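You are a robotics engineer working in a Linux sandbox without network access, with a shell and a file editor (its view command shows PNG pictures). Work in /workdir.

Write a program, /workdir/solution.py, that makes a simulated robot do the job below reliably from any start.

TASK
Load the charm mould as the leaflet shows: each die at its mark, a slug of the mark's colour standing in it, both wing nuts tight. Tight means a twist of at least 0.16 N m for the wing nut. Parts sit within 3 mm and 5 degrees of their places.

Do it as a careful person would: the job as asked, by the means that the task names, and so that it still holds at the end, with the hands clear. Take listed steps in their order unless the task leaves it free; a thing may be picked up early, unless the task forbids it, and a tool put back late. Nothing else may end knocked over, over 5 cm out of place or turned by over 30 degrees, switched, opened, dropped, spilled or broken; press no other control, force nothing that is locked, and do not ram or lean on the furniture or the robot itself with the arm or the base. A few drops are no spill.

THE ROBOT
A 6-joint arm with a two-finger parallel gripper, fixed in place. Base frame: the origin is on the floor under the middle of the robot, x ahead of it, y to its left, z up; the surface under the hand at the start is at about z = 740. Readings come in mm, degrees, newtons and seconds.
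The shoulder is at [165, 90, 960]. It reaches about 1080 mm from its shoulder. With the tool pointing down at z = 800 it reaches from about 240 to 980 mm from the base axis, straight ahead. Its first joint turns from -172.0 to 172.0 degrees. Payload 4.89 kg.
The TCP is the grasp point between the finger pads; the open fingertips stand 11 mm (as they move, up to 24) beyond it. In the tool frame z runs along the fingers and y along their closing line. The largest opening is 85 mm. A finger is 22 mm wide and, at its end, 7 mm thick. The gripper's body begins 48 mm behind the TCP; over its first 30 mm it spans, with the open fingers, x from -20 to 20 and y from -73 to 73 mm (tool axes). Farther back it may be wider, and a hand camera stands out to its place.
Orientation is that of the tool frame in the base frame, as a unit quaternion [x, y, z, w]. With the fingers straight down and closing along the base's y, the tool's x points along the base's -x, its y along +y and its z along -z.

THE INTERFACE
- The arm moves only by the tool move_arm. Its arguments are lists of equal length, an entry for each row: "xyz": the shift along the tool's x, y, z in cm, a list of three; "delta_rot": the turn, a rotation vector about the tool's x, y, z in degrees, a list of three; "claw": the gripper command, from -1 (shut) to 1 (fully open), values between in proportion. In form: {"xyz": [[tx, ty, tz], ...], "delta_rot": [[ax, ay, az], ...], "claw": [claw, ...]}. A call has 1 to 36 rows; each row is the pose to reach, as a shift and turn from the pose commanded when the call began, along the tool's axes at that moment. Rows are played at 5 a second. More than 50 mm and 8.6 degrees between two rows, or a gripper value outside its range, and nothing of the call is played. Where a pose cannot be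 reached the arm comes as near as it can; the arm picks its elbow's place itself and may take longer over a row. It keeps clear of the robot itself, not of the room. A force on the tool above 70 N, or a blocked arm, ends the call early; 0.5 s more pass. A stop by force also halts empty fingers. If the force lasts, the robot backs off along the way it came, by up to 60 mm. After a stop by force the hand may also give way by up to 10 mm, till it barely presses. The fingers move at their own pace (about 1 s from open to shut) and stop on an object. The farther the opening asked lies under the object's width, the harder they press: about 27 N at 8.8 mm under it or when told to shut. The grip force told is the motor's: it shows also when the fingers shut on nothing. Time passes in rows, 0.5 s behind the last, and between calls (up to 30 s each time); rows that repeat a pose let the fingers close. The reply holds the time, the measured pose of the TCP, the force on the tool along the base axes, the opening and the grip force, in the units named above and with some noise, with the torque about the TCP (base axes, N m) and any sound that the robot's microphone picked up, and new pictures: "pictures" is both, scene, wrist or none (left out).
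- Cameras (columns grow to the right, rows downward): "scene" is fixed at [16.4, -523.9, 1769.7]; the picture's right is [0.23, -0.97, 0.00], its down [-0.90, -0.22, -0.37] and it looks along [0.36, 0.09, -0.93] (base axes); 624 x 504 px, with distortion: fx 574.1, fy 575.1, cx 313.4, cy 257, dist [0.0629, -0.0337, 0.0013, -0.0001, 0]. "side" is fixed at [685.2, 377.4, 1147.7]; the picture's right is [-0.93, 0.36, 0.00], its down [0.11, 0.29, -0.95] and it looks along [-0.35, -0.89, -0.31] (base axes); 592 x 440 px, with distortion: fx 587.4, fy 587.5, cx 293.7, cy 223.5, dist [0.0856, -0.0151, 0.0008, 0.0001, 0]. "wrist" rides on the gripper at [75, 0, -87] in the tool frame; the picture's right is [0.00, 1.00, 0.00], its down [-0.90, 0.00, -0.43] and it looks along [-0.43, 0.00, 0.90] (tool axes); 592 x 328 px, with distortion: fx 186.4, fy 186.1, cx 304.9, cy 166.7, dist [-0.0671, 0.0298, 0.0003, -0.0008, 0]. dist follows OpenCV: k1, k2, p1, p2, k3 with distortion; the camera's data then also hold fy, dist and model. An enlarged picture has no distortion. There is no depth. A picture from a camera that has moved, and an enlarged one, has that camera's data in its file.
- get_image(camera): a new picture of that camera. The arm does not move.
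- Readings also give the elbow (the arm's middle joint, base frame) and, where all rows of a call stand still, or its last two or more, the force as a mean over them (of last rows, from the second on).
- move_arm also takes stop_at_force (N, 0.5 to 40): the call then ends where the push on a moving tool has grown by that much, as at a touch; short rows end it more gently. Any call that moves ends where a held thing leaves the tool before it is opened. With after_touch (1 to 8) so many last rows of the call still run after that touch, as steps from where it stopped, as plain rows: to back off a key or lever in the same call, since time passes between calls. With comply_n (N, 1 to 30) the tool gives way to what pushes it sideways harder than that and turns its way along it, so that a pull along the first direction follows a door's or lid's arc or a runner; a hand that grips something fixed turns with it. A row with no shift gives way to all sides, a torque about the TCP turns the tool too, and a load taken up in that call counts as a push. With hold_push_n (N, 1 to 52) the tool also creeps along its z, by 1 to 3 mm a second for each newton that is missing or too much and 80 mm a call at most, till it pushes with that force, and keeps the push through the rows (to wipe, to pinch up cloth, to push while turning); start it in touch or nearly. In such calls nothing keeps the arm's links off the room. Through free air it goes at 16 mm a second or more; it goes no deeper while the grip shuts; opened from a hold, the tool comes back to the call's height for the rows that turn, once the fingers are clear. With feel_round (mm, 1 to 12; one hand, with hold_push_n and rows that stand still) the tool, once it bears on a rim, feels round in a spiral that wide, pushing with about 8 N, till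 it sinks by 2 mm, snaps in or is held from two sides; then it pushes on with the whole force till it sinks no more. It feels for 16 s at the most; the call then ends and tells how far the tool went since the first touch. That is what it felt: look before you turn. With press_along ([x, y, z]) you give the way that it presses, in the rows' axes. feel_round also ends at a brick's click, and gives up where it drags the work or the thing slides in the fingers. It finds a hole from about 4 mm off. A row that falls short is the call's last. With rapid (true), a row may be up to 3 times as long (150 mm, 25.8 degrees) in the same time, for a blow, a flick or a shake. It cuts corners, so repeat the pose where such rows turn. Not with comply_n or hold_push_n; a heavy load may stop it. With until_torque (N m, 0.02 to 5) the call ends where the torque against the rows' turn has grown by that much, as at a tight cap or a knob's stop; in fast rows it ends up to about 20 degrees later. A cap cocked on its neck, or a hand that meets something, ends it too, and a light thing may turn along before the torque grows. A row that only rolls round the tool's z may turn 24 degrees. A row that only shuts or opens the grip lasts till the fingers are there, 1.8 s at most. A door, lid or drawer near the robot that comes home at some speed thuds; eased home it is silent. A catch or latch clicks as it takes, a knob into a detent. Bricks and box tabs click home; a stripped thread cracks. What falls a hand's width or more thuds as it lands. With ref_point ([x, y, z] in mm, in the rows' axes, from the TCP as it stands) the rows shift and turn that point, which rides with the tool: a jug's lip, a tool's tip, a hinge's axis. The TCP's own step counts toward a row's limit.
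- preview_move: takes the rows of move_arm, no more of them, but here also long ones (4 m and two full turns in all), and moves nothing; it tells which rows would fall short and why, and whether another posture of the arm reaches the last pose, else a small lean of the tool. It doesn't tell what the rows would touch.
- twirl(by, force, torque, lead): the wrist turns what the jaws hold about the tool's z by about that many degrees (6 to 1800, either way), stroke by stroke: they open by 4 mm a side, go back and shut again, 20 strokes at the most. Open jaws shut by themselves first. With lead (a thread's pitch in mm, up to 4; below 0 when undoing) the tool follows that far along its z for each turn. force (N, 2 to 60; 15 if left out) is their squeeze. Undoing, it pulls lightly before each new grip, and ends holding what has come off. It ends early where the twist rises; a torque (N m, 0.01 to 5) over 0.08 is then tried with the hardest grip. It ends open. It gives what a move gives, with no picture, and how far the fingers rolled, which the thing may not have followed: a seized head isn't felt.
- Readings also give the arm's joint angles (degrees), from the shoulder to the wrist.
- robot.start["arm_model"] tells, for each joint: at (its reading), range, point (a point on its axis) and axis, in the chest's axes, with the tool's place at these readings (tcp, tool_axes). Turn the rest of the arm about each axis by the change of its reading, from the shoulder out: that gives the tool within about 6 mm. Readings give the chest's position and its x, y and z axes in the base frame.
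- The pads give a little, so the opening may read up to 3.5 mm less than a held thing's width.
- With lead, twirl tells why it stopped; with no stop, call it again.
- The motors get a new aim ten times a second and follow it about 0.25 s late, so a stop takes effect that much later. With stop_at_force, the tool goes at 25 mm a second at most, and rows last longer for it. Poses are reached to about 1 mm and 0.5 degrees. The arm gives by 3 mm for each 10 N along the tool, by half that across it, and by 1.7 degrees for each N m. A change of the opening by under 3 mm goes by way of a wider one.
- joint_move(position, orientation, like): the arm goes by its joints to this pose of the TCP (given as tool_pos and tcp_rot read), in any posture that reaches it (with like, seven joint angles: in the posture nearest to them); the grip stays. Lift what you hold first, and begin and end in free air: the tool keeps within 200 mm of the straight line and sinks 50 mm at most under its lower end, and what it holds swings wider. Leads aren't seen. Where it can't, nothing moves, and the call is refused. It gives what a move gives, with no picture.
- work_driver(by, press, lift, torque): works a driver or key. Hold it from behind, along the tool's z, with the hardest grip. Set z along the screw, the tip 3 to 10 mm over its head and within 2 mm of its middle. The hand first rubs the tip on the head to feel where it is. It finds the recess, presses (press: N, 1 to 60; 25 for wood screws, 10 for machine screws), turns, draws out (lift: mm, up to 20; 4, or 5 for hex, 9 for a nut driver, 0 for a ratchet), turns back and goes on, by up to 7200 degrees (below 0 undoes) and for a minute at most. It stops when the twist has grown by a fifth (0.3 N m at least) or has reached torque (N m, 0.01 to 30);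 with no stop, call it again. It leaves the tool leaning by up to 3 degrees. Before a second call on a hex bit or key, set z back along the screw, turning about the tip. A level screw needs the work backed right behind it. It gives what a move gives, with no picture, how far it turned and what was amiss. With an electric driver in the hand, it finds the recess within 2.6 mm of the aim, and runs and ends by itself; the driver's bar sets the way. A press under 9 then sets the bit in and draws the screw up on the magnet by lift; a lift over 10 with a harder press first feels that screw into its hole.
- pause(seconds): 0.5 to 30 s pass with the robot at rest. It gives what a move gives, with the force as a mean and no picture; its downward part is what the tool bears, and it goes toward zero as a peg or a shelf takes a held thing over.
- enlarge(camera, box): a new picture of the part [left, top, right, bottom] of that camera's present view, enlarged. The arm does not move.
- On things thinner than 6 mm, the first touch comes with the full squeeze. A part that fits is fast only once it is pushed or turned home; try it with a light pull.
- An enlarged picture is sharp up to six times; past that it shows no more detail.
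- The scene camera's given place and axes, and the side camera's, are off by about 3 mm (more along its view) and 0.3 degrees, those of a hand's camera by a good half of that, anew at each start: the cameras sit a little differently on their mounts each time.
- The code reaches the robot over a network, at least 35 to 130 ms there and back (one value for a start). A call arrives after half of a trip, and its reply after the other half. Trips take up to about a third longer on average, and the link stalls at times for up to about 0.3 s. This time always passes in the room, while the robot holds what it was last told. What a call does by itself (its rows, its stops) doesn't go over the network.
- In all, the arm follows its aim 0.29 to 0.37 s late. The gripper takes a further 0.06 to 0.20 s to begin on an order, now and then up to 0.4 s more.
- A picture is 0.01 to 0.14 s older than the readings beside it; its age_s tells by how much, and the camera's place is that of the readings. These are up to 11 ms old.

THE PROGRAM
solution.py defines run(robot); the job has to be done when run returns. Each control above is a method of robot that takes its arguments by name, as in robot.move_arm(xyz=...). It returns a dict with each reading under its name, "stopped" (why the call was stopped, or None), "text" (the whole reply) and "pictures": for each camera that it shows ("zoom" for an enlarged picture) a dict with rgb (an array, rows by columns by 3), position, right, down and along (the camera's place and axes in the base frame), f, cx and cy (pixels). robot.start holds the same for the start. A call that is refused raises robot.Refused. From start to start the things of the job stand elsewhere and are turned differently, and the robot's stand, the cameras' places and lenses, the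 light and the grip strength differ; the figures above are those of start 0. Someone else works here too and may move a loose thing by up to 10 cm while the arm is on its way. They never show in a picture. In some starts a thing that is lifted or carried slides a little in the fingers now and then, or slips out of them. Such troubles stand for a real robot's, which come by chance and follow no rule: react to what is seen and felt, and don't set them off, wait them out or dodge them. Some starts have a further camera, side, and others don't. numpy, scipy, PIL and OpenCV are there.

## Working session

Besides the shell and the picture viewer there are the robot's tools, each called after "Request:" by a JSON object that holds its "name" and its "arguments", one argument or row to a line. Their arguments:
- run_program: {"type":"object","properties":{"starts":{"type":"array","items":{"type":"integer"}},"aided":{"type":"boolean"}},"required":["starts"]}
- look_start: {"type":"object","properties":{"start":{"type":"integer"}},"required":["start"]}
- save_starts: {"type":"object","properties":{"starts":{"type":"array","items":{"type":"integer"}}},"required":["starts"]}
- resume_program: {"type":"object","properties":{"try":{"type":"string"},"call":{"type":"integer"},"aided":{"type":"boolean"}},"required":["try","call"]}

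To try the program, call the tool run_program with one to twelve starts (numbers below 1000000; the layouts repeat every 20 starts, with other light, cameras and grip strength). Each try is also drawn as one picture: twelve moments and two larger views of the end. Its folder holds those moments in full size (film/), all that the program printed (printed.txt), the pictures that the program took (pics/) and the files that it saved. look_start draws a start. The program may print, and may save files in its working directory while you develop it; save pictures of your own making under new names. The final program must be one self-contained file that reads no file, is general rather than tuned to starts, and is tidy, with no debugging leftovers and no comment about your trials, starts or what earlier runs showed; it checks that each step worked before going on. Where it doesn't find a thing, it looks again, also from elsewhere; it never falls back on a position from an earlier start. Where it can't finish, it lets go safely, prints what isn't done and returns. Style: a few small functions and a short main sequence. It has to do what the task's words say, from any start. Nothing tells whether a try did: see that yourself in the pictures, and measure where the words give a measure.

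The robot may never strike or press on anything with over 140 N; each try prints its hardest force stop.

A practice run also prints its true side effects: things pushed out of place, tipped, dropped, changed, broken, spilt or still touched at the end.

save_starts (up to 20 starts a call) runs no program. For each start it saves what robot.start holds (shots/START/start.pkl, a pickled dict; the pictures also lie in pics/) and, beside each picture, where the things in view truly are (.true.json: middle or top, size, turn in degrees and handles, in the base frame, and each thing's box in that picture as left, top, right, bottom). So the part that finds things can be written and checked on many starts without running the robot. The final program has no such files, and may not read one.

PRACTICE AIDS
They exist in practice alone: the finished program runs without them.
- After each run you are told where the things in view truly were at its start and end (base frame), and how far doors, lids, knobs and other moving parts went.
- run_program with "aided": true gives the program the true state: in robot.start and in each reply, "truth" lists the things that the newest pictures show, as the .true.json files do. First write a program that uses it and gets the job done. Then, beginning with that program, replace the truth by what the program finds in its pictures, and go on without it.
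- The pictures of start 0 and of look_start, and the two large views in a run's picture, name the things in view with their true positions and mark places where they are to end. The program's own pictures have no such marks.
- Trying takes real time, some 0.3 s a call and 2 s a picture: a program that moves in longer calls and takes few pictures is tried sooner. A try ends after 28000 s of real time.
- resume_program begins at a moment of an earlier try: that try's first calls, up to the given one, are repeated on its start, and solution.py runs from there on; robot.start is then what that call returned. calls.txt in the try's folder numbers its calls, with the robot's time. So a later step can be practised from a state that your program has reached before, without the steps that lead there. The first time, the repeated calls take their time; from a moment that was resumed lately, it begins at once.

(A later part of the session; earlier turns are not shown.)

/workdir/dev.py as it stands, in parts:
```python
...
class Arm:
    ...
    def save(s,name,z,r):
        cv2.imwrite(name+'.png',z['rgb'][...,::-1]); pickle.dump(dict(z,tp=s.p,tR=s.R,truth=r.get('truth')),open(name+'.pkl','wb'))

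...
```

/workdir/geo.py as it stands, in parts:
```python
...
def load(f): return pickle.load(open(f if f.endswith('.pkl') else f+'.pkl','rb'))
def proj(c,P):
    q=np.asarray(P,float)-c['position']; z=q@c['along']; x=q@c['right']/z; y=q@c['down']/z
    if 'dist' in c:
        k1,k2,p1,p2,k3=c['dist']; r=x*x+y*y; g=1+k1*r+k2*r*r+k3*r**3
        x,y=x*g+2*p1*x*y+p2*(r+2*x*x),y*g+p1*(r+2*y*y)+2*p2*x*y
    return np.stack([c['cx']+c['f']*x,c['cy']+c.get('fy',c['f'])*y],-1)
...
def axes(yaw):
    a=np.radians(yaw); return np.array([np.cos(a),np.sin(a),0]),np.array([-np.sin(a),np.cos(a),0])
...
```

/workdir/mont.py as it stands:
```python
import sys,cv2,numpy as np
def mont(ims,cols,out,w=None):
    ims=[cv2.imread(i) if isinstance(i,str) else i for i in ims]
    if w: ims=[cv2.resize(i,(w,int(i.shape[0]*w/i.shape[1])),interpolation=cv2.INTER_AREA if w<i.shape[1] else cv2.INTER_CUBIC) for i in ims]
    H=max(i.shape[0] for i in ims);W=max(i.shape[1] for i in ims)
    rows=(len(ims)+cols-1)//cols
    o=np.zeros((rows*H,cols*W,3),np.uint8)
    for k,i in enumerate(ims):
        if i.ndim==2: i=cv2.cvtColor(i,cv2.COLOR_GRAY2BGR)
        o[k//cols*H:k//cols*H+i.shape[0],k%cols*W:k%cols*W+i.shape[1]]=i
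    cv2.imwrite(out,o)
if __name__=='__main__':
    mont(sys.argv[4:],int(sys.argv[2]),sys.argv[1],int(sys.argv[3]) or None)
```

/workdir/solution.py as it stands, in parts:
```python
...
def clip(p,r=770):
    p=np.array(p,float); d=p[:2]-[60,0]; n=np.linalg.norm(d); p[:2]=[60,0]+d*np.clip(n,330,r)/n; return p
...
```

View /workdir/v/a.png

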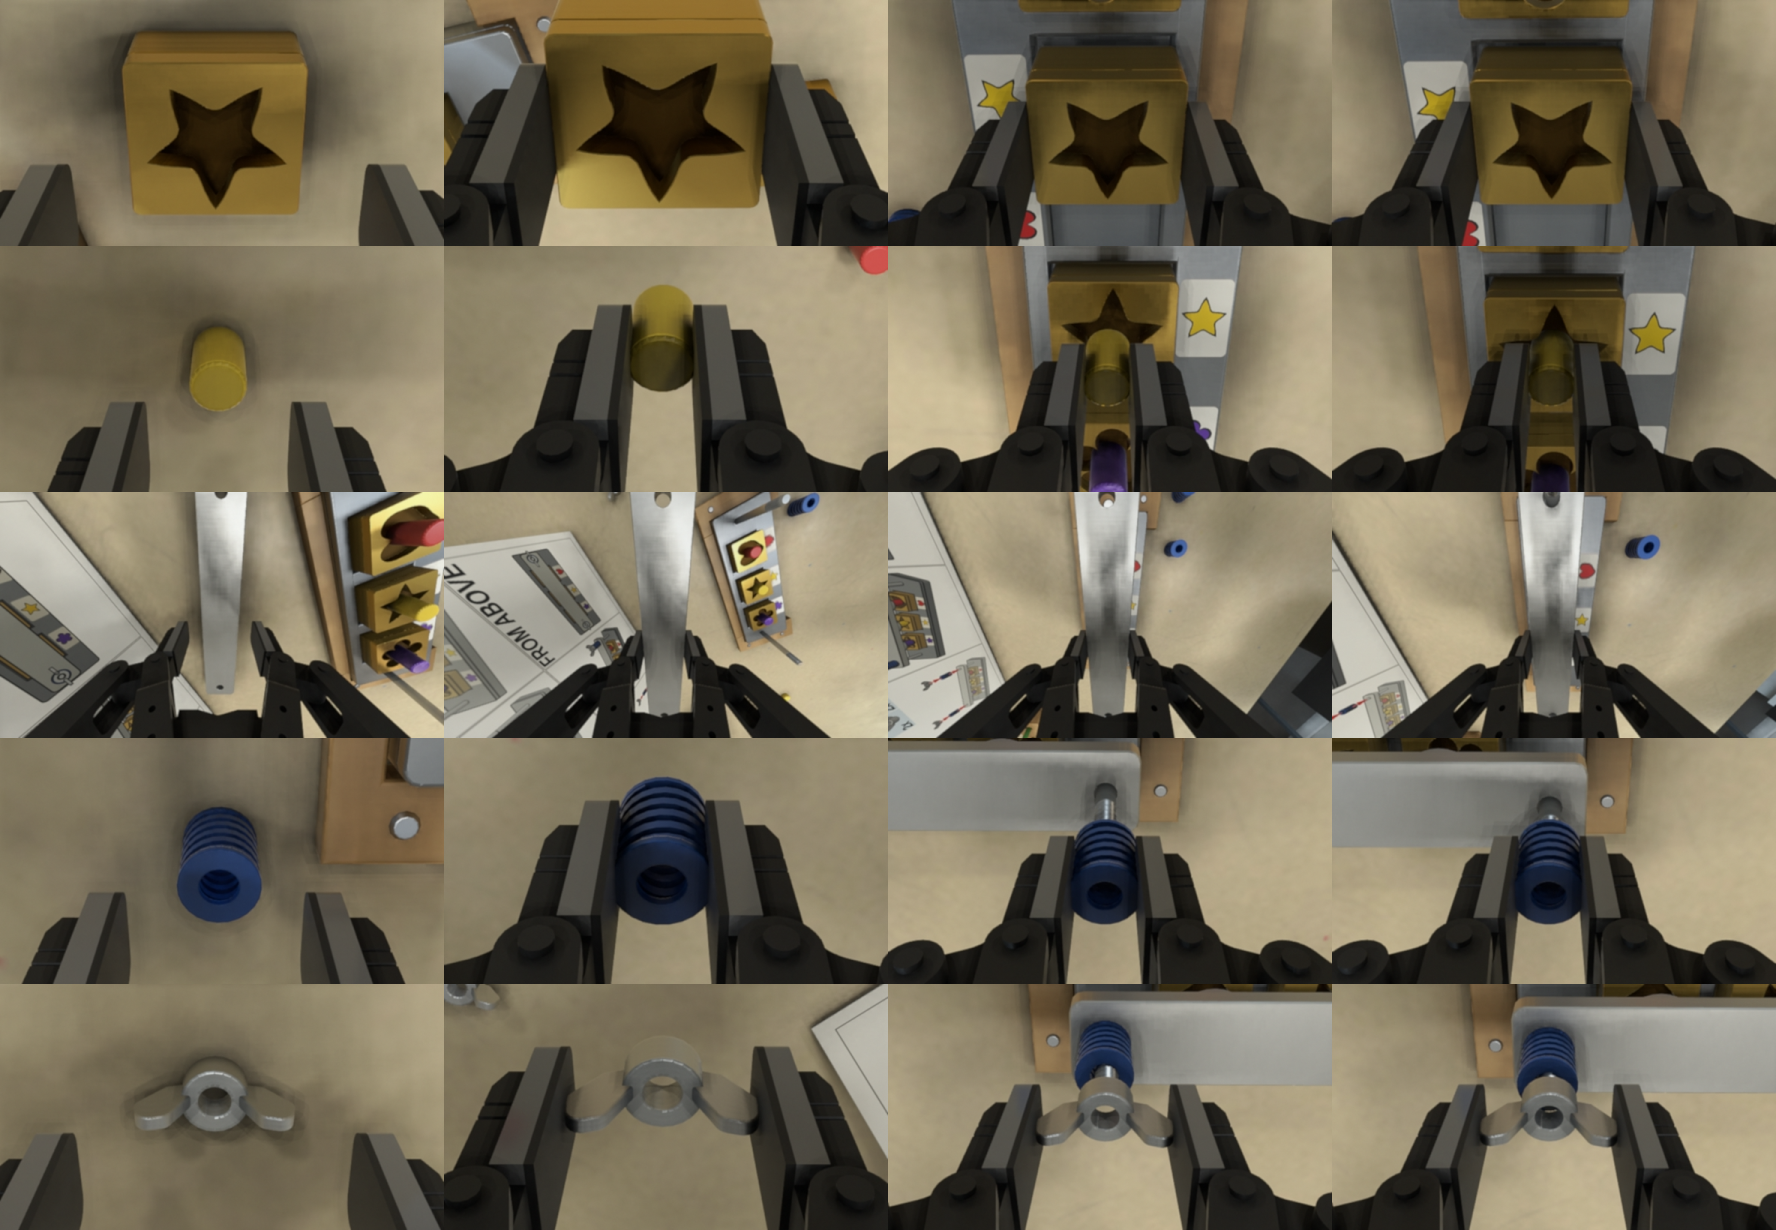

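```bash
cd /workdir; cat > t7.py <<'E'
from geo import *
import glob
D={}
for d in sorted(glob.glob('runs/011_start*')):
    T,M,my=pickle.load(open(d+'/T.pkl','rb'))
    ex,ey=axes(my)
    for f in sorted(glob.glob(d+'/[sp]*.pkl')):
        c=load(f); L=np.log(cv2.GaussianBlur(c['rgb'].astype(np.float32),(0,0),1)+8)
        F=np.dstack([L[...,0]-L[...,1],L[...,2]-L[...,1],L[...,1]]); med=np.median(F[::4,::4].reshape(-1,3),0); F=F-med
        if f.endswith('s0.pkl'): print(d,med, F[:200].reshape(-1,3).std(0), np.percentile(np.hypot(F[:150,:,0],F[:150,:,1]),[50,90,99]))
        def add(n,P):
            u,v=proj(c,P)
            if 3<u<588 and 3<v<300 and (P-c['position'])@c['along']>0: D.setdefault(n,[]).append(F[int(v),int(u)])
        for t in T:
            n=t['name']; p=np.array(t['centre'],float); a,b=axes(t['yaw'])
            if n.endswith('die'): add('cavity',p+[0,0,8]); add('brass',p+a*16+b*-16+[0,0,11])
            elif n.endswith('spring'): add(n,p+a*7.5+[0,0,12])
            elif n.endswith('nut'): add(n,p+a*14+[0,0,3])
            elif n.endswith('slug') or n in('flower centre','ladybird') or n.endswith('bar'): add(n,p+[0,0,5])
        add('wood',M+ex*128+[0,0,12]); add('base',M+ex*85-ey*10+[0,0,20]); add('label',M+ex*13-ey*26+[0,0,20])
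        if '/s' in f.split('start')[1]:
          add('purple mark',M-ex*56-ey*26+[0,0,20]); add('yellow mark',M-ey*26+[0,0,20]); add('red mark',M+ex*56-ey*26+[0,0,20])
for n,v in D.items():
    v=np.array(v); print(n,len(v),*[np.percentile(v[:,k],[3,15,50,85,97]) for k in range(3)])
E
python3 t7.py
```

```text
runs/011_start21 [ 0.07 -0.17  5.21] [0.02 0.03 0.1 ] [0.02 0.03 0.04]
runs/011_start22 [ 0.1  -0.19  5.14] [0.02 0.03 0.11] [0.02 0.03 0.08]
runs/011_start25 [ 0.07 -0.2   5.06] [0.03 0.05 0.13] [0.02 0.03 0.04]
runs/011_start26 [ 0.08 -0.16  5.  ] [0.04 0.08 0.13] [0.02 0.03 0.47]
runs/011_start27 [ 0.05 -0.18  5.25] [0.02 0.04 0.1 ] [0.02 0.03 0.14]
runs/011_start29 [ 0.07 -0.17  5.17] [0.02 0.06 0.11] [0.02 0.03 0.04]
runs/011_start32 [ 0.07 -0.18  5.15] [0.02 0.07 0.13] [0.02 0.03 0.04]
runs/011_start34 [ 0.06 -0.22  5.11] [0.03 0.08 0.14] [0.02 0.04 0.59]
runs/011_start36 [ 0.06 -0.18  5.08] [0.03 0.06 0.12] [0.02 0.04 0.3 ]
runs/011_start37 [ 0.08 -0.21  5.05] [0.03 0.05 0.12] [0.02 0.03 0.04]
cavity 74 [0.2  0.22 0.23 0.24 0.25] [-0.61 -0.58 -0.55 -0.52 -0.51] [-1.12 -0.97 -0.88 -0.75 -0.62]
brass 71 [-0.08  0.02  0.12  0.13  0.14] [-0.53 -0.52 -0.5  -0.33  0.04] [-0.44 -0.21 -0.07  0.35  0.46]
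plastic slug 126 [0.01 0.04 0.18 0.73 0.8 ] [-0.74 -0.68  0.14  0.8   0.9 ] [-1.04 -0.79 -0.39  0.2   0.34]
wing nut 62 [-0.08 -0.05 -0.01  0.    0.02] [-0.06 -0.01  0.04  0.12  0.18] [-0.63 -0.45 -0.28 -0.09  0.16]
wood 61 [0.03 0.07 0.1  0.12 0.13] [-0.16 -0.15 -0.11 -0.04  0.05] [-0.74 -0.26 -0.06  0.07  0.11]
flower centre 57 [-0.01  0.01  0.03  0.05  0.06] [-0.78 -0.75 -0.6  -0.44 -0.31] [-0.06  0.21  0.27  0.34  0.39]
ladybird 31 [0.51 0.79 1.01 1.15 1.26] [0.11 0.13 0.14 0.16 0.17] [-1.43 -1.18 -0.94 -0.65 -0.45]
press bar 29 [-0.08 -0.07 -0.07 -0.06 -0.03] [0.06 0.13 0.15 0.16 0.17] [-0.14 -0.04  0.11  0.23  0.42]
base 51 [-0.11 -0.11 -0.09 -0.09 -0.07] [0.14 0.18 0.2  0.22 0.23] [-0.43 -0.41 -0.24  0.34  0.38]
label 50 [-0.07 -0.07 -0.06 -0.06 -0.04] [0.07 0.12 0.15 0.16 0.17] [0.15 0.21 0.29 0.43 0.48]
die spring 78 [-0.49 -0.45 -0.38 -0.23 -0.06] [0.17 0.48 0.64 0.69 0.72] [-0.95 -0.68 -0.52 -0.35 -0.08]
purple mark 39 [0.2  0.22 0.26 0.28 0.3 ] [0.8  0.87 0.91 0.96 0.98] [-0.86 -0.84 -0.68 -0.58 -0.53]
yellow mark 40 [0.01 0.04 0.06 0.07 0.07] [-1.04 -0.99 -0.89 -0.78 -0.4 ] [0.07 0.08 0.23 0.34 0.36]
red mark 40 [0.67 0.91 1.03 1.07 1.1 ] [0.16 0.17 0.19 0.19 0.2 ] [-1.08 -1.07 -0.82 -0.65 -0.51]
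```

```bash
cd /workdir; cp solution.py collect.py; cat > sight.py <<'E'
import cv2
import numpy as np
from scipy.optimize import least_squares
from scipy.spatial.transform import Rotation

TABLE = 740.0


# ---------------------------------------------------------------- poses (4 x 4, mm and degrees)

def frame(x=0, y=0, z=0, rx=0, ry=0, rz=0):
    pose = np.eye(4)
    pose[:3, :3] = Rotation.from_rotvec([rx, ry, rz], degrees=True).as_matrix()
    pose[:3, 3] = x, y, z
    return pose


def apply(pose, points):
    return np.asarray(points, float) @ pose[:3, :3].T + pose[:3, 3]


def inv(pose):
    return np.linalg.inv(pose)


def yaw_of(pose):
    return np.degrees(np.arctan2(pose[1, 0], pose[0, 0]))


def wrap(angle, period=360):
    return (angle + period / 2) % period - period / 2


# ---------------------------------------------------------------- shapes of the things

def polar(radii, z, x=0, y=0):
    a = np.linspace(0, 2 * np.pi, len(radii), endpoint=False)
    return np.column_stack([x + radii * np.cos(a), y + radii * np.sin(a), np.full(len(a), z)])


def ring(diameter, z, x=0, y=0):
    return polar(np.full(36, diameter / 2), z, x, y)


def oblong(length, width, corner, z, x=0, y=0):
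    a = np.radians([q + k for q in (0, 90, 180, 270) for k in (1, 30, 60, 89)])
    way = np.column_stack([np.cos(a), np.sin(a)])
    xy = np.sign(way) * [length / 2 - corner, width / 2 - corner] + corner * way + [x, y]
    return np.column_stack([xy, np.full(len(a), z)])


class Kind:
    """A thing's shape: convex solids and flat loops (counter-clockwise seen from outside)."""

    def __init__(self, name, solids, loops, period):
        self.name, self.period, self.loops = name, period, loops
        self.solids = [np.vstack(s) for s in solids]
        self.points = np.vstack(self.solids + loops)
        self.height = self.points[:, 2].max()
        self.radius = np.hypot(*self.points[:, :2].T).max()


FIGURES = {
    'flower': np.tile([17.9, 17.6, 17.1, 16.3, 14.9, 13.1, 10.3, 13.3, 15.1, 16.3, 17.2, 17.6], 5),
    'star': np.tile([18.2, 15.5, 13.2, 11.4, 10.2, 9.55, 9.3, 9.55, 10.2, 11.4, 13.2, 15.5], 5),
    'heart': np.array([15.8, 16.0, 16.5, 17.0, 17.5, 17.9, 18.1, 18.1, 17.9, 17.4, 16.7, 15.6, 14.0, 11.6, 9.2,
                       8.1, 9.3, 11.8, 14.3, 16.0, 17.1, 17.7, 18.0, 18.0, 17.8, 17.4, 16.8, 16.2, 15.7, 15.2,
                       15.0, 15.0, 14.9, 14.9, 14.8, 14.9, 15.0, 15.3, 15.6, 16.0, 16.4, 17.0, 17.7, 18.5, 19.0,
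                       19.0, 18.3, 17.3, 16.4, 15.8, 15.5, 15.5, 15.6, 15.7, 15.7, 15.7, 15.7, 15.7, 15.7, 15.7])}
POCKETS = (-56, 0, 56)
STUDS = (-100, 100)
WING = np.array([(6.3, 8), (12, 19), (16, 20), (19, 17), (19.5, 14), (12, 3), (8, 2)])

DIES = {name: Kind(name + ' die', [[oblong(42, 42, 2, 0), oblong(42, 42, 2, 22)]],
                   [oblong(42, 42, 2, 22), polar(radii, 22)], 360) for name, radii in FIGURES.items()}
SLUG = Kind('slug', [[ring(12.6, 0), ring(14, .8), ring(14, 21.2), ring(12.6, 22)]], [ring(13.4, 21.7)], 0)
SPRING = Kind('spring', [[ring(20, 0), ring(20, 25)]], [ring(20, 25), ring(10, 25)], 0)
BAR = Kind('press bar', [[oblong(228, 36, 3, 6), oblong(228, 36, 3, 18)]],
           [oblong(228, 36, 3, 18)] + [ring(9, 18, x) for x in STUDS], 180)
NUT = Kind('wing nut', [[ring(16.3, 0), ring(16.3, 8)]]
           + [[np.insert(WING * [side, 1], 1, y, axis=1) for y in (-1.75, 1.75)] for side in (-1, 1)],
           [ring(16.3, 8), ring(8.4, 8)], 180)
MOULD = Kind('mould', [], [oblong(232, 76, 3, 20)] + [oblong(45.5, 45.5, 1, 20, x, 8) for x in POCKETS]
             + [oblong(32, 20, 2, 20, x, -26.5) for x in POCKETS], 360)


# ---------------------------------------------------------------- pictures

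class View:
    """An undistorted picture of the hand camera; mount corrects the camera's given place."""

    def __init__(self, picture, mount):
        self.given = np.eye(4)
        self.given[:3] = np.column_stack([picture[k] for k in ('right', 'down', 'along', 'position')])
        self.mount, self.f = mount, picture['f']
        self.centre = np.array([picture['cx'], picture['cy']])
        self.light = np.log(cv2.GaussianBlur(np.float32(picture['rgb']), (0, 0), 0.8) + 8)
        self.size = np.array(self.light.shape[1::-1])
        tint = self.light[..., [0, 2]] - self.light[..., [1]]
        table = np.array([0.07, -0.18])
        for spread in (0.12, 0.06, 0.04):
            near = tint[::4, ::4][np.linalg.norm(tint[::4, ::4] - table, axis=2) < spread]
            table = np.median(near, axis=0) if len(near) > 500 else table
        self.tint = np.float32(tint - table)

    @property
    def eye(self):
        return (self.given @ self.mount)[:3, 3]

    def project(self, points):
        seen = apply(inv(self.given @ self.mount), points)
        return self.centre + self.f * seen[..., :2] / np.maximum(seen[..., 2:], 1e-3)

    def inside(self, pixels, margin=3):
        return np.all((pixels >= margin) & (pixels < self.size - margin), axis=-1)


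def sample(image, pixels):
    pixels = np.float32(np.clip(pixels, -9, 9999))
    return cv2.remap(image, pixels[..., 0], pixels[..., 1], cv2.INTER_LINEAR, borderMode=cv2.BORDER_REPLICATE)


def outline(kind, pose, view):
    """Points on the edges that the view should show, and the edges' directions, in the thing's frame."""
    def pixels(points):
        return np.float32(view.project(apply(pose, points)))

    hulls = [s[cv2.convexHull(pixels(s), returnPoints=False)[:, 0]] for s in kind.solids]
    loops = [loop for loop in kind.loops if cv2.contourArea(pixels(loop), oriented=True) < 0]
    step, points, ways = max(0.8, kind.radius / 40), [], []
    for n, loop in enumerate(hulls + loops):
        way = np.roll(loop, -1, axis=0) - loop
        length = np.linalg.norm(way, axis=1) + 1e-9
        along = np.arange(step / 2, length.sum(), step)
        k = np.searchsorted(np.cumsum(length), along)
        at = loop[k] + way[k] * (1 - (np.cumsum(length)[k] - along) / length[k])[:, None]
        free = np.ones(len(at), bool)
        for m, hull in enumerate(map(pixels, hulls)):
            if m != (n if n < len(hulls) else 0):
                free &= [cv2.pointPolygonTest(hull, tuple(p), False) < 0 for p in pixels(at).tolist()]
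        points.append(at[free])
        ways.append((way / length[:, None])[k][free])
    return np.vstack(points), np.vstack(ways)


def find_edges(kind, pose, view, reach):
    """For each outline point: the best edge across it within reach (mm), and how clear that edge is."""
    points, ways = outline(kind, pose, view)
    at = view.project(apply(pose, points))
    way = view.project(apply(pose, points + 0.1 * ways)) - at
    way /= np.linalg.norm(way, axis=1, keepdims=True) + 1e-9
    across = way[:, ::-1] * [1, -1]
    scale = view.f / np.linalg.norm(apply(pose, points) - view.eye, axis=1)
    span = max(reach * scale.mean(), 2)
    steps = np.arange(-np.ceil(span) - 2, np.ceil(span) + 2.1, 0.5)
    line = at[:, None] + steps[:, None] * across[:, None]
    profile = np.mean([sample(view.light, line + k * way[:, None]) for k in (-1.5, 0, 1.5)], axis=0)
    slope = np.linalg.norm(profile[:, 4:] - profile[:, :-4], axis=2)
    steps = steps[2:-2]
    peak = (slope >= np.roll(slope, 1, axis=1)) & (slope >= np.roll(slope, -1, axis=1))
    peak[:, [0, -1]] = False
    clear = peak * slope ** 2 / (slope ** 2 + 0.06 ** 2) * view.inside(at)[:, None]
    best = np.argmax(clear * slope ** 0.25 * np.exp(-(steps / span) ** 2), axis=1).clip(1, len(steps) - 2)
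    rows = np.arange(len(at))
    before, top, after = (slope[rows, best + k] for k in (-1, 0, 1))
    shift = steps[best] + np.clip(0.25 * (after - before) / (2 * top - before - after + 1e-6), -0.5, 0.5)
    return points, at + shift[:, None] * across, across / scale[:, None], clear[rows, best]


def fit(kind, pose, views, freedom, axes=None, mount_freedom=(0,) * 6, reaches=(2.5, 1.5, 0.8, 0.6)):
    """Lay the outline on the pictures' edges. Gives the pose and the share of the outline that is found."""
    pivot = np.eye(4) if axes is None else axes.copy()
    pivot[:3, 3] = apply(pose, [0, 0, kind.height / 2])
    spread = np.r_[freedom, mount_freedom].astype(float)
    basis, mount = np.diag(spread)[:, spread > 0], views[0].mount

    def moved(x):
        if any(mount_freedom):
            for view in views:
                view.mount = mount @ frame(*basis[6:] @ x)
        return pivot @ frame(*basis[:6] @ x) @ inv(pivot) @ pose

    def misfit(x):
        trial = moved(x)
        return np.concatenate([np.sum((view.project(apply(trial, points)) - found) * across, axis=1)
                               for view, (points, found, across, _) in zip(views, edges)])

    x = np.zeros(basis.shape[1])
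    grain = np.mean([np.linalg.norm(view.eye - pose[:3, 3]) / view.f for view in views])
    for reach in reaches:
        edges = [find_edges(kind, moved(x), view, reach) for view in views]
        clear = np.concatenate([e[3] for e in edges])
        error = misfit(x)
        slope = np.column_stack([misfit(x + 1e-3 * e) - error for e in np.eye(len(x))]) / 1e-3
        step, loose = np.zeros(len(x)), max(reach / 3, grain / 2)
        for _ in range(8):
            weight = clear / (1 + ((error + slope @ step) / loose) ** 2) / (3 * loose) ** 2
            step = -np.linalg.solve(slope.T * weight @ slope + np.eye(len(x)), slope.T * weight @ error + x)
        x = x + step
    return moved(x), np.mean(clear * np.exp(-(misfit(x) / max(0.5, grain)) ** 2))


def flatten(view, image, plane, half, grain):
    """The picture laid on the plane's xy, out to half each way, with the part of it that the view shows."""
    steps = np.arange(-round(half / grain), round(half / grain) + 1) * grain
    grid = np.dstack([*np.meshgrid(steps, steps), np.zeros((len(steps),) * 2)])
    pixels = view.project(apply(plane, grid))
    return sample(image, pixels), view.inside(pixels), steps


def search(kind, poses, view, reach, grain):
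    """Slide each of the poses over its own xy, up to reach. Gives the one whose outline meets most edges."""
    plane = poses[0] @ frame(z=kind.height)
    eye = apply(inv(plane), view.eye)
    drawings = []
    for pose in poses:
        points, ways = outline(kind, pose, view)
        ends = apply(inv(plane) @ pose, [points, points + 0.1 * ways]) - eye
        ends = eye[:2] - ends[..., :2] * eye[2] / ends[..., 2:]
        drawings.append((np.rint(ends[0] / grain).astype(int), np.exp(2j * np.angle((ends[1] - ends[0]) @ [1, 1j]))))
    half = max(np.abs(d[0]).max() for d in drawings)
    blur = 0.6 * grain * view.f / np.linalg.norm(eye)
    flat, shown, steps = flatten(view, cv2.GaussianBlur(view.light, (0, 0), blur), plane, half * grain + reach, grain)
    slope = (cv2.Sobel(flat, -1, 0, 1) - 1j * cv2.Sobel(flat, -1, 1, 0)) / 4
    field = np.sum(slope ** 2, axis=2) / (np.sum(np.abs(slope) ** 2, axis=2) + 0.08 ** 2) * shown
    field = cv2.GaussianBlur(np.float32(np.dstack([field.real, field.imag])), (0, 0), 0.8)
    best = -np.inf, None
    for pose, (cells, way) in zip(poses, drawings):
        pattern = np.zeros((2 * half + 1, 2 * half + 1, 2), np.float32)
        np.add.at(pattern, (cells[:, 1] + half, cells[:, 0] + half), np.column_stack([way.real, way.imag]) / len(way))
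        _, top, _, (u, v) = cv2.minMaxLoc(cv2.matchTemplate(field, pattern, cv2.TM_CCORR))
        if top > best[0]:
            best = top, plane @ frame(steps[u + half], steps[v + half]) @ inv(plane) @ pose
    return best[1]
E
cat > tl.py <<'E'
from sight import *
import sight,pickle,glob,time
from mont import mont
np.set_printoptions(precision=2,suppress=True,linewidth=200)
def load(f): return pickle.load(open(f if f.endswith('.pkl') else f+'.pkl','rb'))
def draw(view,items,rgb=None,k=1):
    im=np.ascontiguousarray(np.uint8(np.clip(np.exp(view.light)-8,0,255))[...,::-1])
    im=cv2.resize(im,None,fx=k,fy=k,interpolation=cv2.INTER_CUBIC)
    for kind,pose,*s in items:
        p,_=outline(kind,pose,view)
        uv=(view.project(apply(pose,p))+.5)*k-.5
        for u,v in uv:
            if 0<=u<im.shape[1]-1 and 0<=v<im.shape[0]-1: im[int(round(v)),int(round(u))]=(0,255,0)
        if s: cv2.putText(im,s[0] if isinstance(s[0],str) else f'{s[0]:.2f}',tuple(int(x) for x in np.clip(uv.min(0),[0,12],[540*k,320*k])),0,.45,(255,255,255))
    return im
def kind_of(n):
    return DIES[n.split()[0]] if n.endswith(' die') else {'slug':SLUG,'spring':SPRING,'bar':BAR,'nut':NUT}.get(n.split()[-1])
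def tpose(t): return frame(*t['centre'][:2],740,rz=t['yaw'])
E
cat > t8.py <<'E'
from tl import *
out={};ims=[]
for d in sorted(glob.glob('runs/011_start*')):
    T,M,my=pickle.load(open(d+'/T.pkl','rb'))
    t0=time.time()
    v=View(load(d+'/aim'),np.eye(4))
    P=search(MOULD,[frame(*(M+[50,80,0]),rz=a) for a in range(0,360,3)],v,250,2)
    P,s=fit(MOULD,P,[v],[5,5,0,0,0,3]); t1=time.time()
    V=[View(load(d+f'/c{k}'),np.eye(4)) for k in range(5)]
    P2,s2=fit(MOULD,P,V,[5,5,3,0,0,2],mount_freedom=[2,2,3,.2,.2,.2],reaches=(6,4,3,2,1.5,1,1,.7))
    m=V[0].mount
    print(d,P[:3,3]-M,round(yaw_of(P)-my,1),round(s,2),'|',P2[:3,3]-M,round(yaw_of(P2)-my,2),round(s2,2),m[:3,3],Rotation.from_matrix(m[:3,:3]).as_rotvec(degrees=True),round(t1-t0,1),round(time.time()-t1,1))
    out[d]=m
    if d[-2:] in('21',): ims+=[draw(v,[(MOULD,P2)],k=1.5) for v in V]
pickle.dump(out,open('mounts.pkl','wb'))
mont(ims,2,'v/a.png')
E
python3 t8.py
```

```text
runs/011_start21 [-2.95  3.34  0.  ] 0.0 0.7 | [-0.66  0.01 -1.45] 0.17 0.63 [-0.75  1.77  1.16] [ 0.04 -0.    0.03] 2.9 0.6
runs/011_start22 [ 1.99 -2.02  0.  ] 0.1 0.61 | [ 0.54  0.09 -1.45] 0.13 0.6 [ 0.42  0.76 -3.45] [ 0.21 -0.    0.02] 2.8 0.6
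runs/011_start25 [-0.64  0.07  0.  ] -0.1 0.74 | [ 0.47  1.32 -1.07] 0.13 0.64 [ 1.8  -0.42  1.97] [ 0.18  0.   -0.03] 3.0 0.5
runs/011_start26 [-0.15  0.53  0.  ] -0.1 0.69 | [ 0.13 -0.52 -1.13] -0.01 0.61 [-0.46  0.27 -2.2 ] [ 0.2  -0.   -0.03] 2.8 0.5
runs/011_start27 [-0.52  0.04  0.  ] -0.2 0.63 | [ 1.01  0.19 -1.08] -0.15 0.6 [-0.46  1.23 -0.73] [0.19 0.04 0.13] 3.0 0.6
runs/011_start29 [1.58 0.52 0.  ] -0.1 0.69 | [ 1.4  -0.56 -0.95] -0.1 0.6 [ 0.15  2.21 -3.33] [ 0.47 -0.04  0.08] 2.9 0.5
runs/011_start32 [-1.4   0.88  0.  ] -0.1 0.7 | [-0.18  0.31 -1.12] 0.1 0.59 [0.41 0.32 0.81] [ 0.22 -0.09 -0.08] 2.8 0.5
runs/011_start34 [ 1.28 -0.88  0.  ] 0.3 0.71 | [-0.11 -0.21 -1.27] 0.1 0.62 [ 0.76  0.49 -3.67] [ 0.42  0.06 -0.04] 2.9 0.6
runs/011_start36 [ 0.59 -0.49  0.  ] 0.1 0.71 | [ 1.22 -0.82 -1.55] 0.04 0.62 [ 0.24  0.64 -1.88] [ 0.25 -0.01 -0.  ] 2.8 0.6
runs/011_start37 [-2.09  1.24  0.  ] -0.2 0.7 | [-0.31  0.49 -1.25] -0.15 0.63 [-0.73  0.36  0.44] [0.17 0.01 0.02] 3.0 0.6
```

View /workdir/v/a.png

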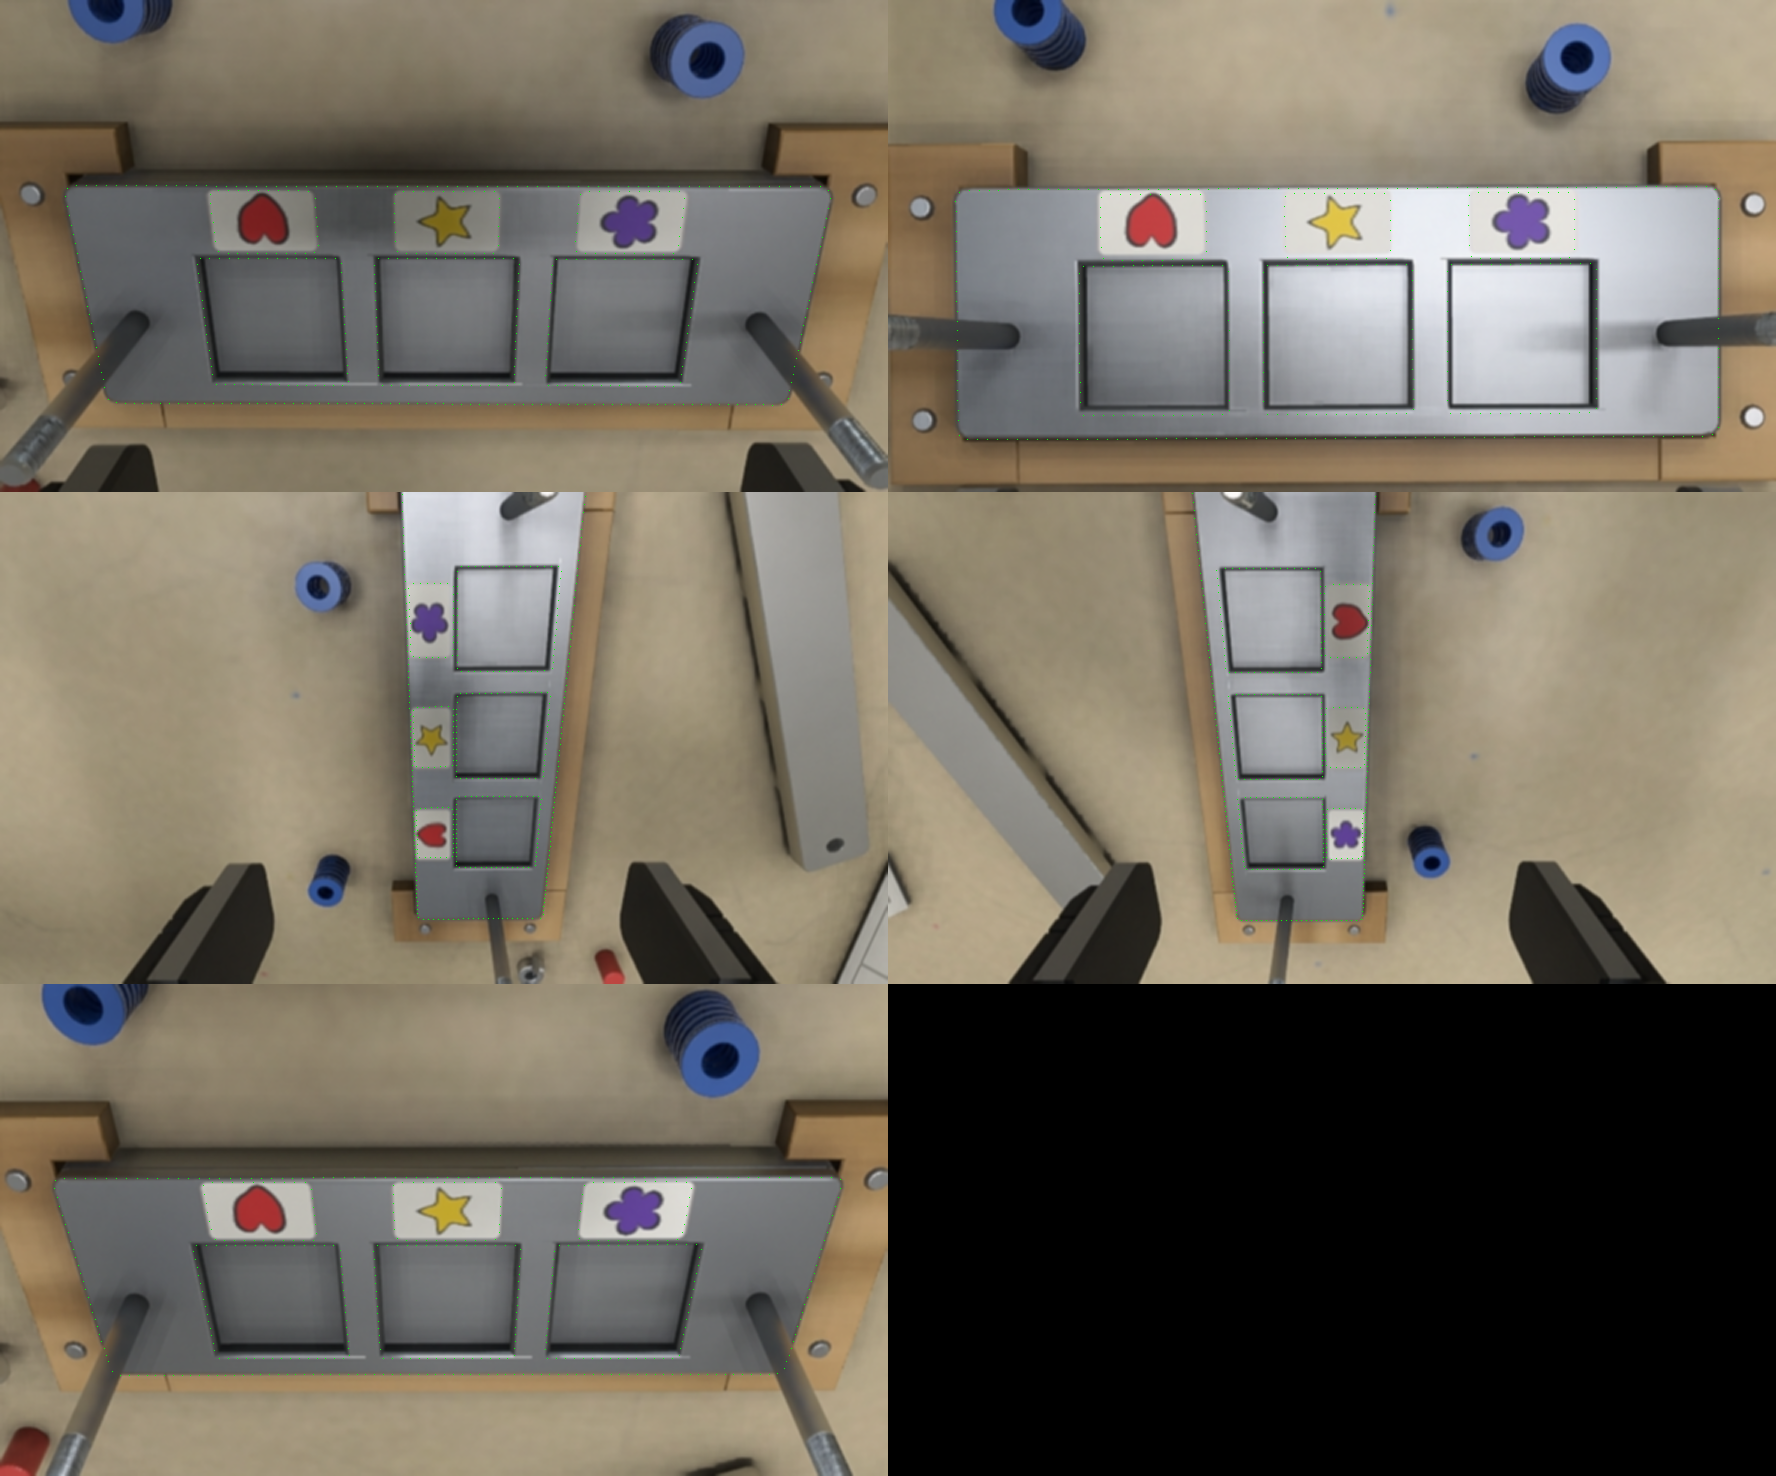

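```bash
cd /workdir; cat > t9.py <<'E'
from tl import *
mounts=pickle.load(open('mounts.pkl','rb'))
def centroid(v,plane):
    for it in range(2):
        flat,shown,st=flatten(v,v.light,plane,12,.15)
        g=np.exp(flat).min(2); w=np.percentile(g[np.abs(st)<9],80)
        m=np.uint8(g<.55*w); N,L,S,C=cv2.connectedComponentsWithStats(m)
        i=L[len(st)//2,len(st)//2]
        if i==0 or not shown.all(): return None
        plane=plane@frame(*(C[i]*.15+st[0]))
    return v.project(plane[:3,3]),S[i,4]*.15**2
out={};acc=[];accs=[]
for d in sorted(glob.glob('runs/011_start*')):
    T,M,my=pickle.load(open(d+'/T.pkl','rb'))
    P=frame(*M,rz=my)
    V=[View(load(d+f'/c{k}'),mounts[d]) for k in range(5)]
    obs=[(v,j,centroid(v,P@frame(x,-26.5,20))) for v in V for j,x in enumerate(POCKETS)]
    ar=[round(o[2][1]) for o in obs if o[2]]
    obs=[o for o in obs if o[2]]
    def res(x):
        r=[]
        for v,j,(uv,a) in obs:
            v.mount=frame(*x[:6]); r+=list((v.project(x[6+3*j:9+3*j])-uv)/v.f*230)
        return np.r_[r,x[:3]/2*.07,x[3:6]/.2*.07]
    s=least_squares(res,np.r_[np.zeros(6),apply(P,[(x,-26.5,20) for x in POCKETS]).ravel()])
    Q=apply(inv(P),s.x[6:].reshape(3,3))
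    print(d,s.x[:6],Q.ravel(),round(s.fun.std(),3)); res(s.x)
    out[d]=frame(*s.x[:6])
    W=s.x[6:].reshape(3,3); dd=W[2]-W[0]
    F=frame(*W.mean(0),rz=np.degrees(np.arctan2(dd[1],dd[0])))
    acc.append([np.exp(flatten(v,v.light,F,125,.15)[0]) for v in V[:2]])
    accs.append(Q)
print(np.mean(accs,0),np.std(accs,0))
pickle.dump(out,open('mounts2.pkl','wb'))
A=np.mean(acc,0); np.save('v/mean.npy',A)
im=np.uint8(np.clip(A-8,0,255))[...,::-1]; n=im.shape[1]//2
cv2.imwrite('v/a.png',np.vstack([im[0][n-110:n+470],im[1][n-110:n+470]]))
E
python3 t9.py
```

```text
runs/011_start21 [ 0.    0.72  1.04 -0.19 -0.16  0.01] [-55.58 -27.99  19.9    0.63 -27.83  19.77  56.82 -27.9   20.04] 0.056
runs/011_start22 [ 1.77  0.38 -4.84  0.05 -0.31  0.  ] [-56.3  -26.75  19.82   0.35 -26.67  19.7   56.86 -26.84  19.92] 0.071
runs/011_start25 [ 2.56 -1.69  0.69 -0.13 -0.17 -0.05] [-57.57 -27.05  20.37  -1.04 -26.91  20.26  55.46 -26.96  20.15] 0.076
runs/011_start26 [ 0.73 -0.37 -5.5  -0.03 -0.25 -0.14] [-56.5  -26.98  19.99   0.45 -26.96  19.97  57.44 -27.13  20.21] 0.077
runs/011_start27 [ 0.18  0.45 -1.88 -0.01 -0.12  0.21] [-56.62 -26.01  20.07  -0.01 -26.3   20.03  56.44 -26.77  20.14] 0.072
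runs/011_start29 [ 1.2   1.84 -7.08  0.28 -0.3   0.25] [-57.34 -25.66  20.22  -0.18 -25.97  19.99  56.92 -26.46  19.97] 0.097
runs/011_start32 [-0.86 -2.17  1.5  -0.3   0.19 -0.11] [-56.3  -27.71  20.33  -0.14 -27.4   20.04  55.9  -27.28  20.  ] 0.118
runs/011_start34 [ 0.3  -1.04 -3.36  0.09  0.15  0.12] [-55.92 -27.13  20.13   0.35 -27.18  20.09  56.43 -27.35  19.91] 0.068
runs/011_start36 [ 1.01 -0.82 -2.78 -0.1  -0.16 -0.2 ] [-56.48 -26.1   19.68  -0.13 -25.89  19.69  56.22 -25.92  20.05] 0.085
runs/011_start37 [-0.72 -0.47 -0.08 -0.02  0.01  0.04] [-56.84 -27.54  20.17  -0.49 -27.69  20.05  55.85 -28.02  20.18] 0.077
[[-56.55 -26.89  20.07]
 [ -0.02 -26.88  19.96]
 [ 56.43 -27.06  20.06]] [[0.57 0.73 0.21]
 [0.47 0.64 0.17]
 [0.57 0.6  0.1 ]]
```

View /workdir/v/a.png

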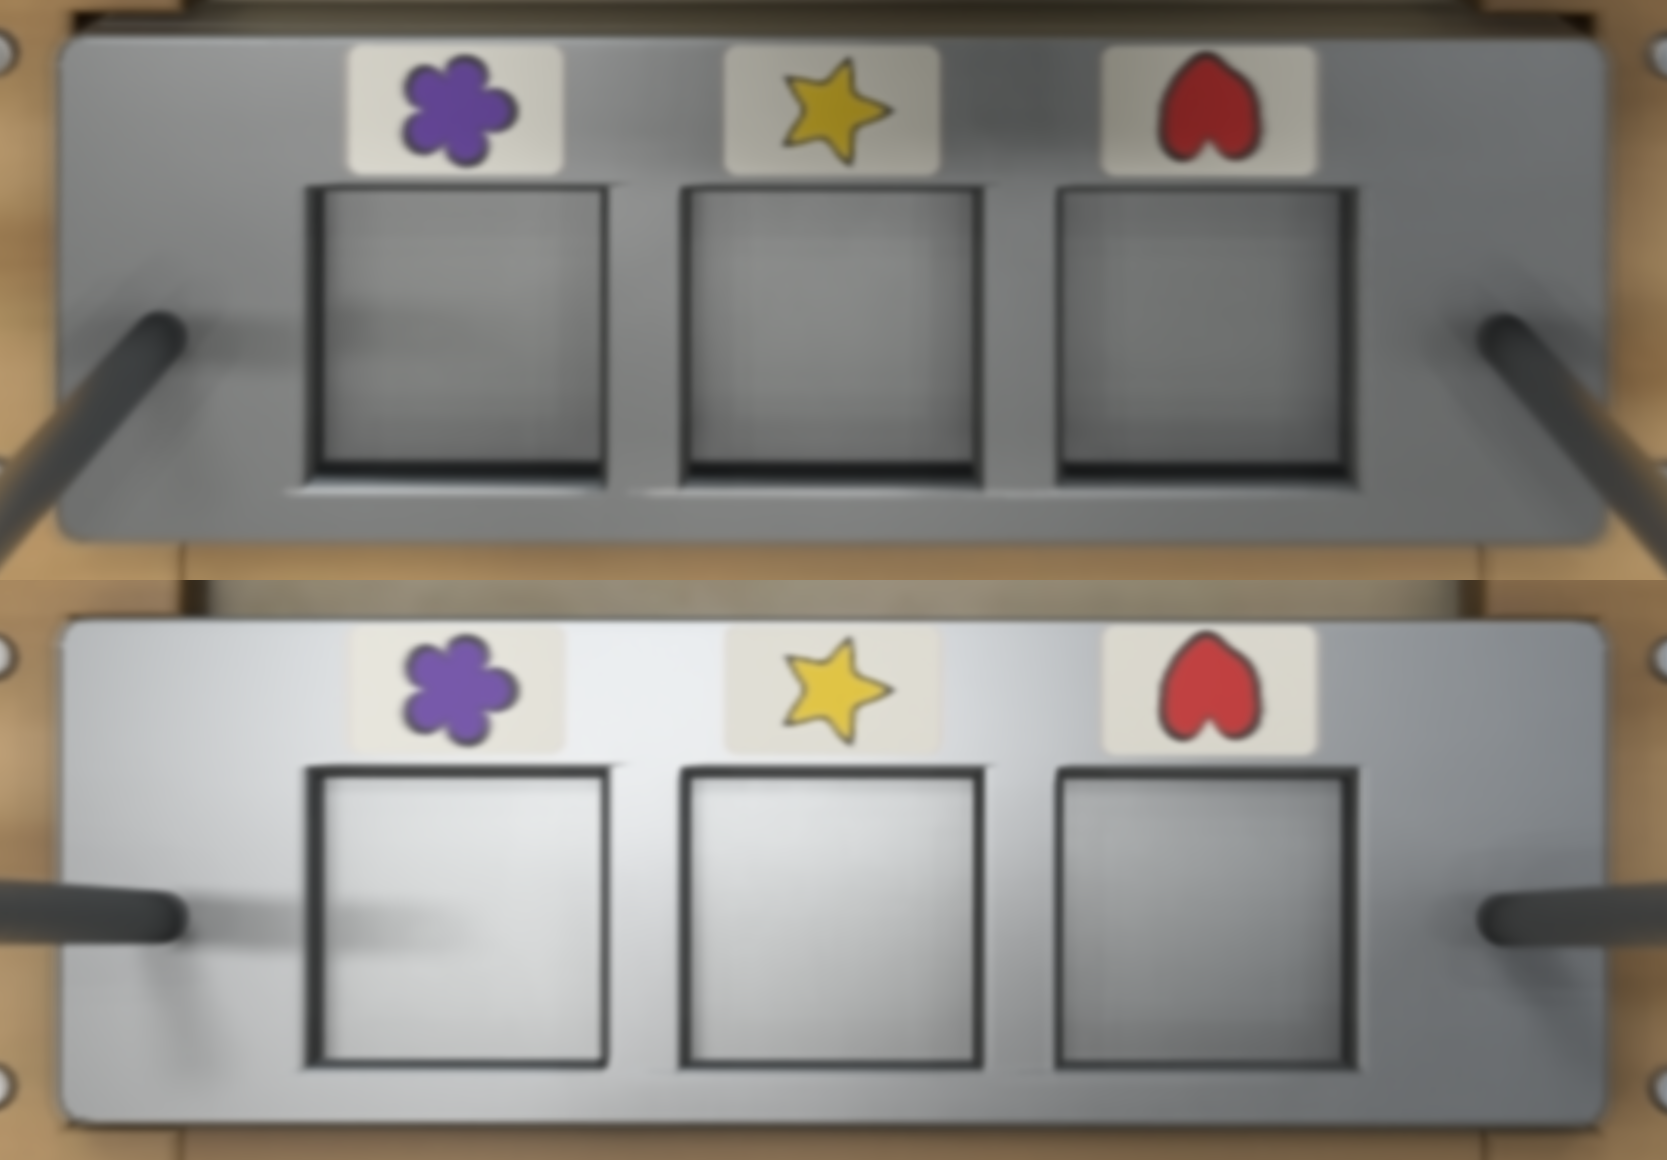

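```bash
cd /workdir; cat > t10.py <<'E'
from tl import *
exec(open('t9.py').read().split('out={}')[0].split('\n',1)[1].replace('mounts.pkl','mounts2.pkl'))
S=[]
for d in sorted(glob.glob('runs/011_start*')):
    T,M,my=pickle.load(open(d+'/T.pkl','rb'))
    P=frame(*M,rz=my)
    V=[View(load(d+f'/c{k}'),mounts[d]) for k in range(5)]
    for v in V: v.f0=v.f; v.c0=v.centre.copy()
    obs=[(k,v,j,centroid(v,P@frame(x,-26.5,20))) for k,v in enumerate(V) for j,x in enumerate(POCKETS)]
    S.append((d,P,[o for o in obs if o[3]]))
def res(x,G,full=False):
    g=x[:9]*G; r=[];pr=[];tab=[]
    marks=np.array([[-56-g[3],-26.8+g[4],20],[g[5],-26.8,20],[56+g[3],-26.8-g[4],20]])+[0,g[6],0]*np.array([[1],[0],[1]])
    for n,(d,P,obs) in enumerate(S):
        y=x[9+10*n:19+10*n]; Q=apply(P@frame(y[6],y[7],y[8]*G[8],rz=y[9]),marks); m=frame(*y[:6])
        for k,v,j,(uv,a) in obs:
            v.mount=m; v.f=v.f0*(1+g[0]/100); v.centre=v.c0+g[1:3]
            e=(v.project(Q[j])-uv)/v.f*230; r+=list(e); tab.append((k,j,*e))
        pr+=list(y[:3]/2*.07)+list(y[3:6]/.2*.07)+list(y[6:8]/.4*.07*.0)+[y[8]*1e-3]
    if full: return np.array(r),np.array(tab)
    return np.r_[r,pr,x[:9]*1e-3]
for G in ([0,0,0,0,0,1,1,0,0],[0,0,0,0,0,1,1,0,1],[0,0,0,1,0,1,1,0,0],[1,0,0,0,0,1,1,0,0],[0,1,1,0,0,1,1,0,0],[1,1,1,0,0,1,1,0,0]):
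    G=np.array(G,float)
    s=least_squares(res,np.zeros(109),args=(G,),max_nfev=6)
    r,tab=res(s.x,G,True); Y=s.x[9:].reshape(10,10)
    print(G,s.x[:9]*G,'rms',round(r.std(),4),'\n  mean',Y.mean(0),'sd',Y.std(0))
    print('  ',np.array([tab[tab[:,0]==k][:,2:].mean(0) for k in range(5)]).ravel())
E
python3 t10.py
```

```text
[0. 0. 0. 0. 0. 1. 1. 0. 0.] [ 0.    0.    0.    0.    0.    0.03 -0.08  0.    0.  ] rms 0.0955 
  mean [ 0.65 -0.28  0.08  0.03 -0.12  0.01 -0.01 -0.02 -0.   -0.09] sd [0.99 1.16 1.98 0.17 0.17 0.13 0.49 0.67 0.   0.2 ]
   [-0.09 -0.04 -0.02 -0.02  0.1   0.    0.01  0.11  0.   -0.05]
[0. 0. 0. 0. 0. 1. 1. 0. 1.] [ 0.    0.    0.    0.    0.    0.03 -0.08 -0.    0.  ] rms 0.0939 
  mean [ 0.65 -0.27  0.06  0.03 -0.12  0.01 -0.01 -0.02  0.03 -0.09] sd [1.   1.14 1.91 0.17 0.17 0.13 0.48 0.67 0.13 0.2 ]
   [-0.09 -0.04 -0.02 -0.02  0.1   0.    0.01  0.11  0.   -0.05]
[0. 0. 0. 1. 0. 1. 1. 0. 0.] [ 0.    0.    0.    0.49  0.    0.03 -0.08  0.   -0.  ] rms 0.0913 
  mean [ 0.62 -0.29 -2.17 -0.03 -0.11  0.01 -0.02 -0.09  0.   -0.08] sd [1.   1.16 1.99 0.17 0.16 0.13 0.48 0.67 0.   0.2 ]
   [-0.09 -0.05 -0.02  0.    0.09 -0.01  0.02  0.09  0.   -0.03]
[1. 0. 0. 0. 0. 1. 1. 0. 0.] [-0.03 -0.    0.   -0.   -0.    0.03 -0.08 -0.    0.  ] rms 0.0955 
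  mean [ 0.65 -0.29  0.15  0.02 -0.12  0.01 -0.01 -0.02  0.   -0.09] sd [0.99 1.16 1.98 0.17 0.16 0.13 0.49 0.67 0.   0.2 ]
   [-0.09 -0.04 -0.02 -0.02  0.1  -0.    0.01  0.11  0.   -0.05]
[0. 1. 1. 0. 0. 1. 1. 0. 0.] [ 0.   -0.66 -0.51  0.    0.    0.05 -0.08  0.    0.  ] rms 0.0749 
  mean [-0.35 -0.68  0.12  0.01  0.    0.03  0.02 -0.07  0.   -0.05] sd [0.99 1.15 1.98 0.17 0.16 0.12 0.48 0.67 0.   0.2 ]
   [-0.02  0.    0.    0.02 -0.   -0.    0.    0.    0.02 -0.01]
[1. 1. 1. 0. 0. 1. 1. 0. 0.] [ 0.55 -0.66 -0.58  0.    0.    0.05 -0.08 -0.   -0.  ] rms 0.0731 
  mean [-0.35 -0.51 -1.24  0.06  0.    0.03  0.02 -0.07 -0.   -0.05] sd [0.99 1.15 1.99 0.17 0.16 0.12 0.48 0.67 0.   0.2 ]
   [-0.02  0.    0.    0.01  0.   -0.    0.    0.    0.02 -0.02]
```

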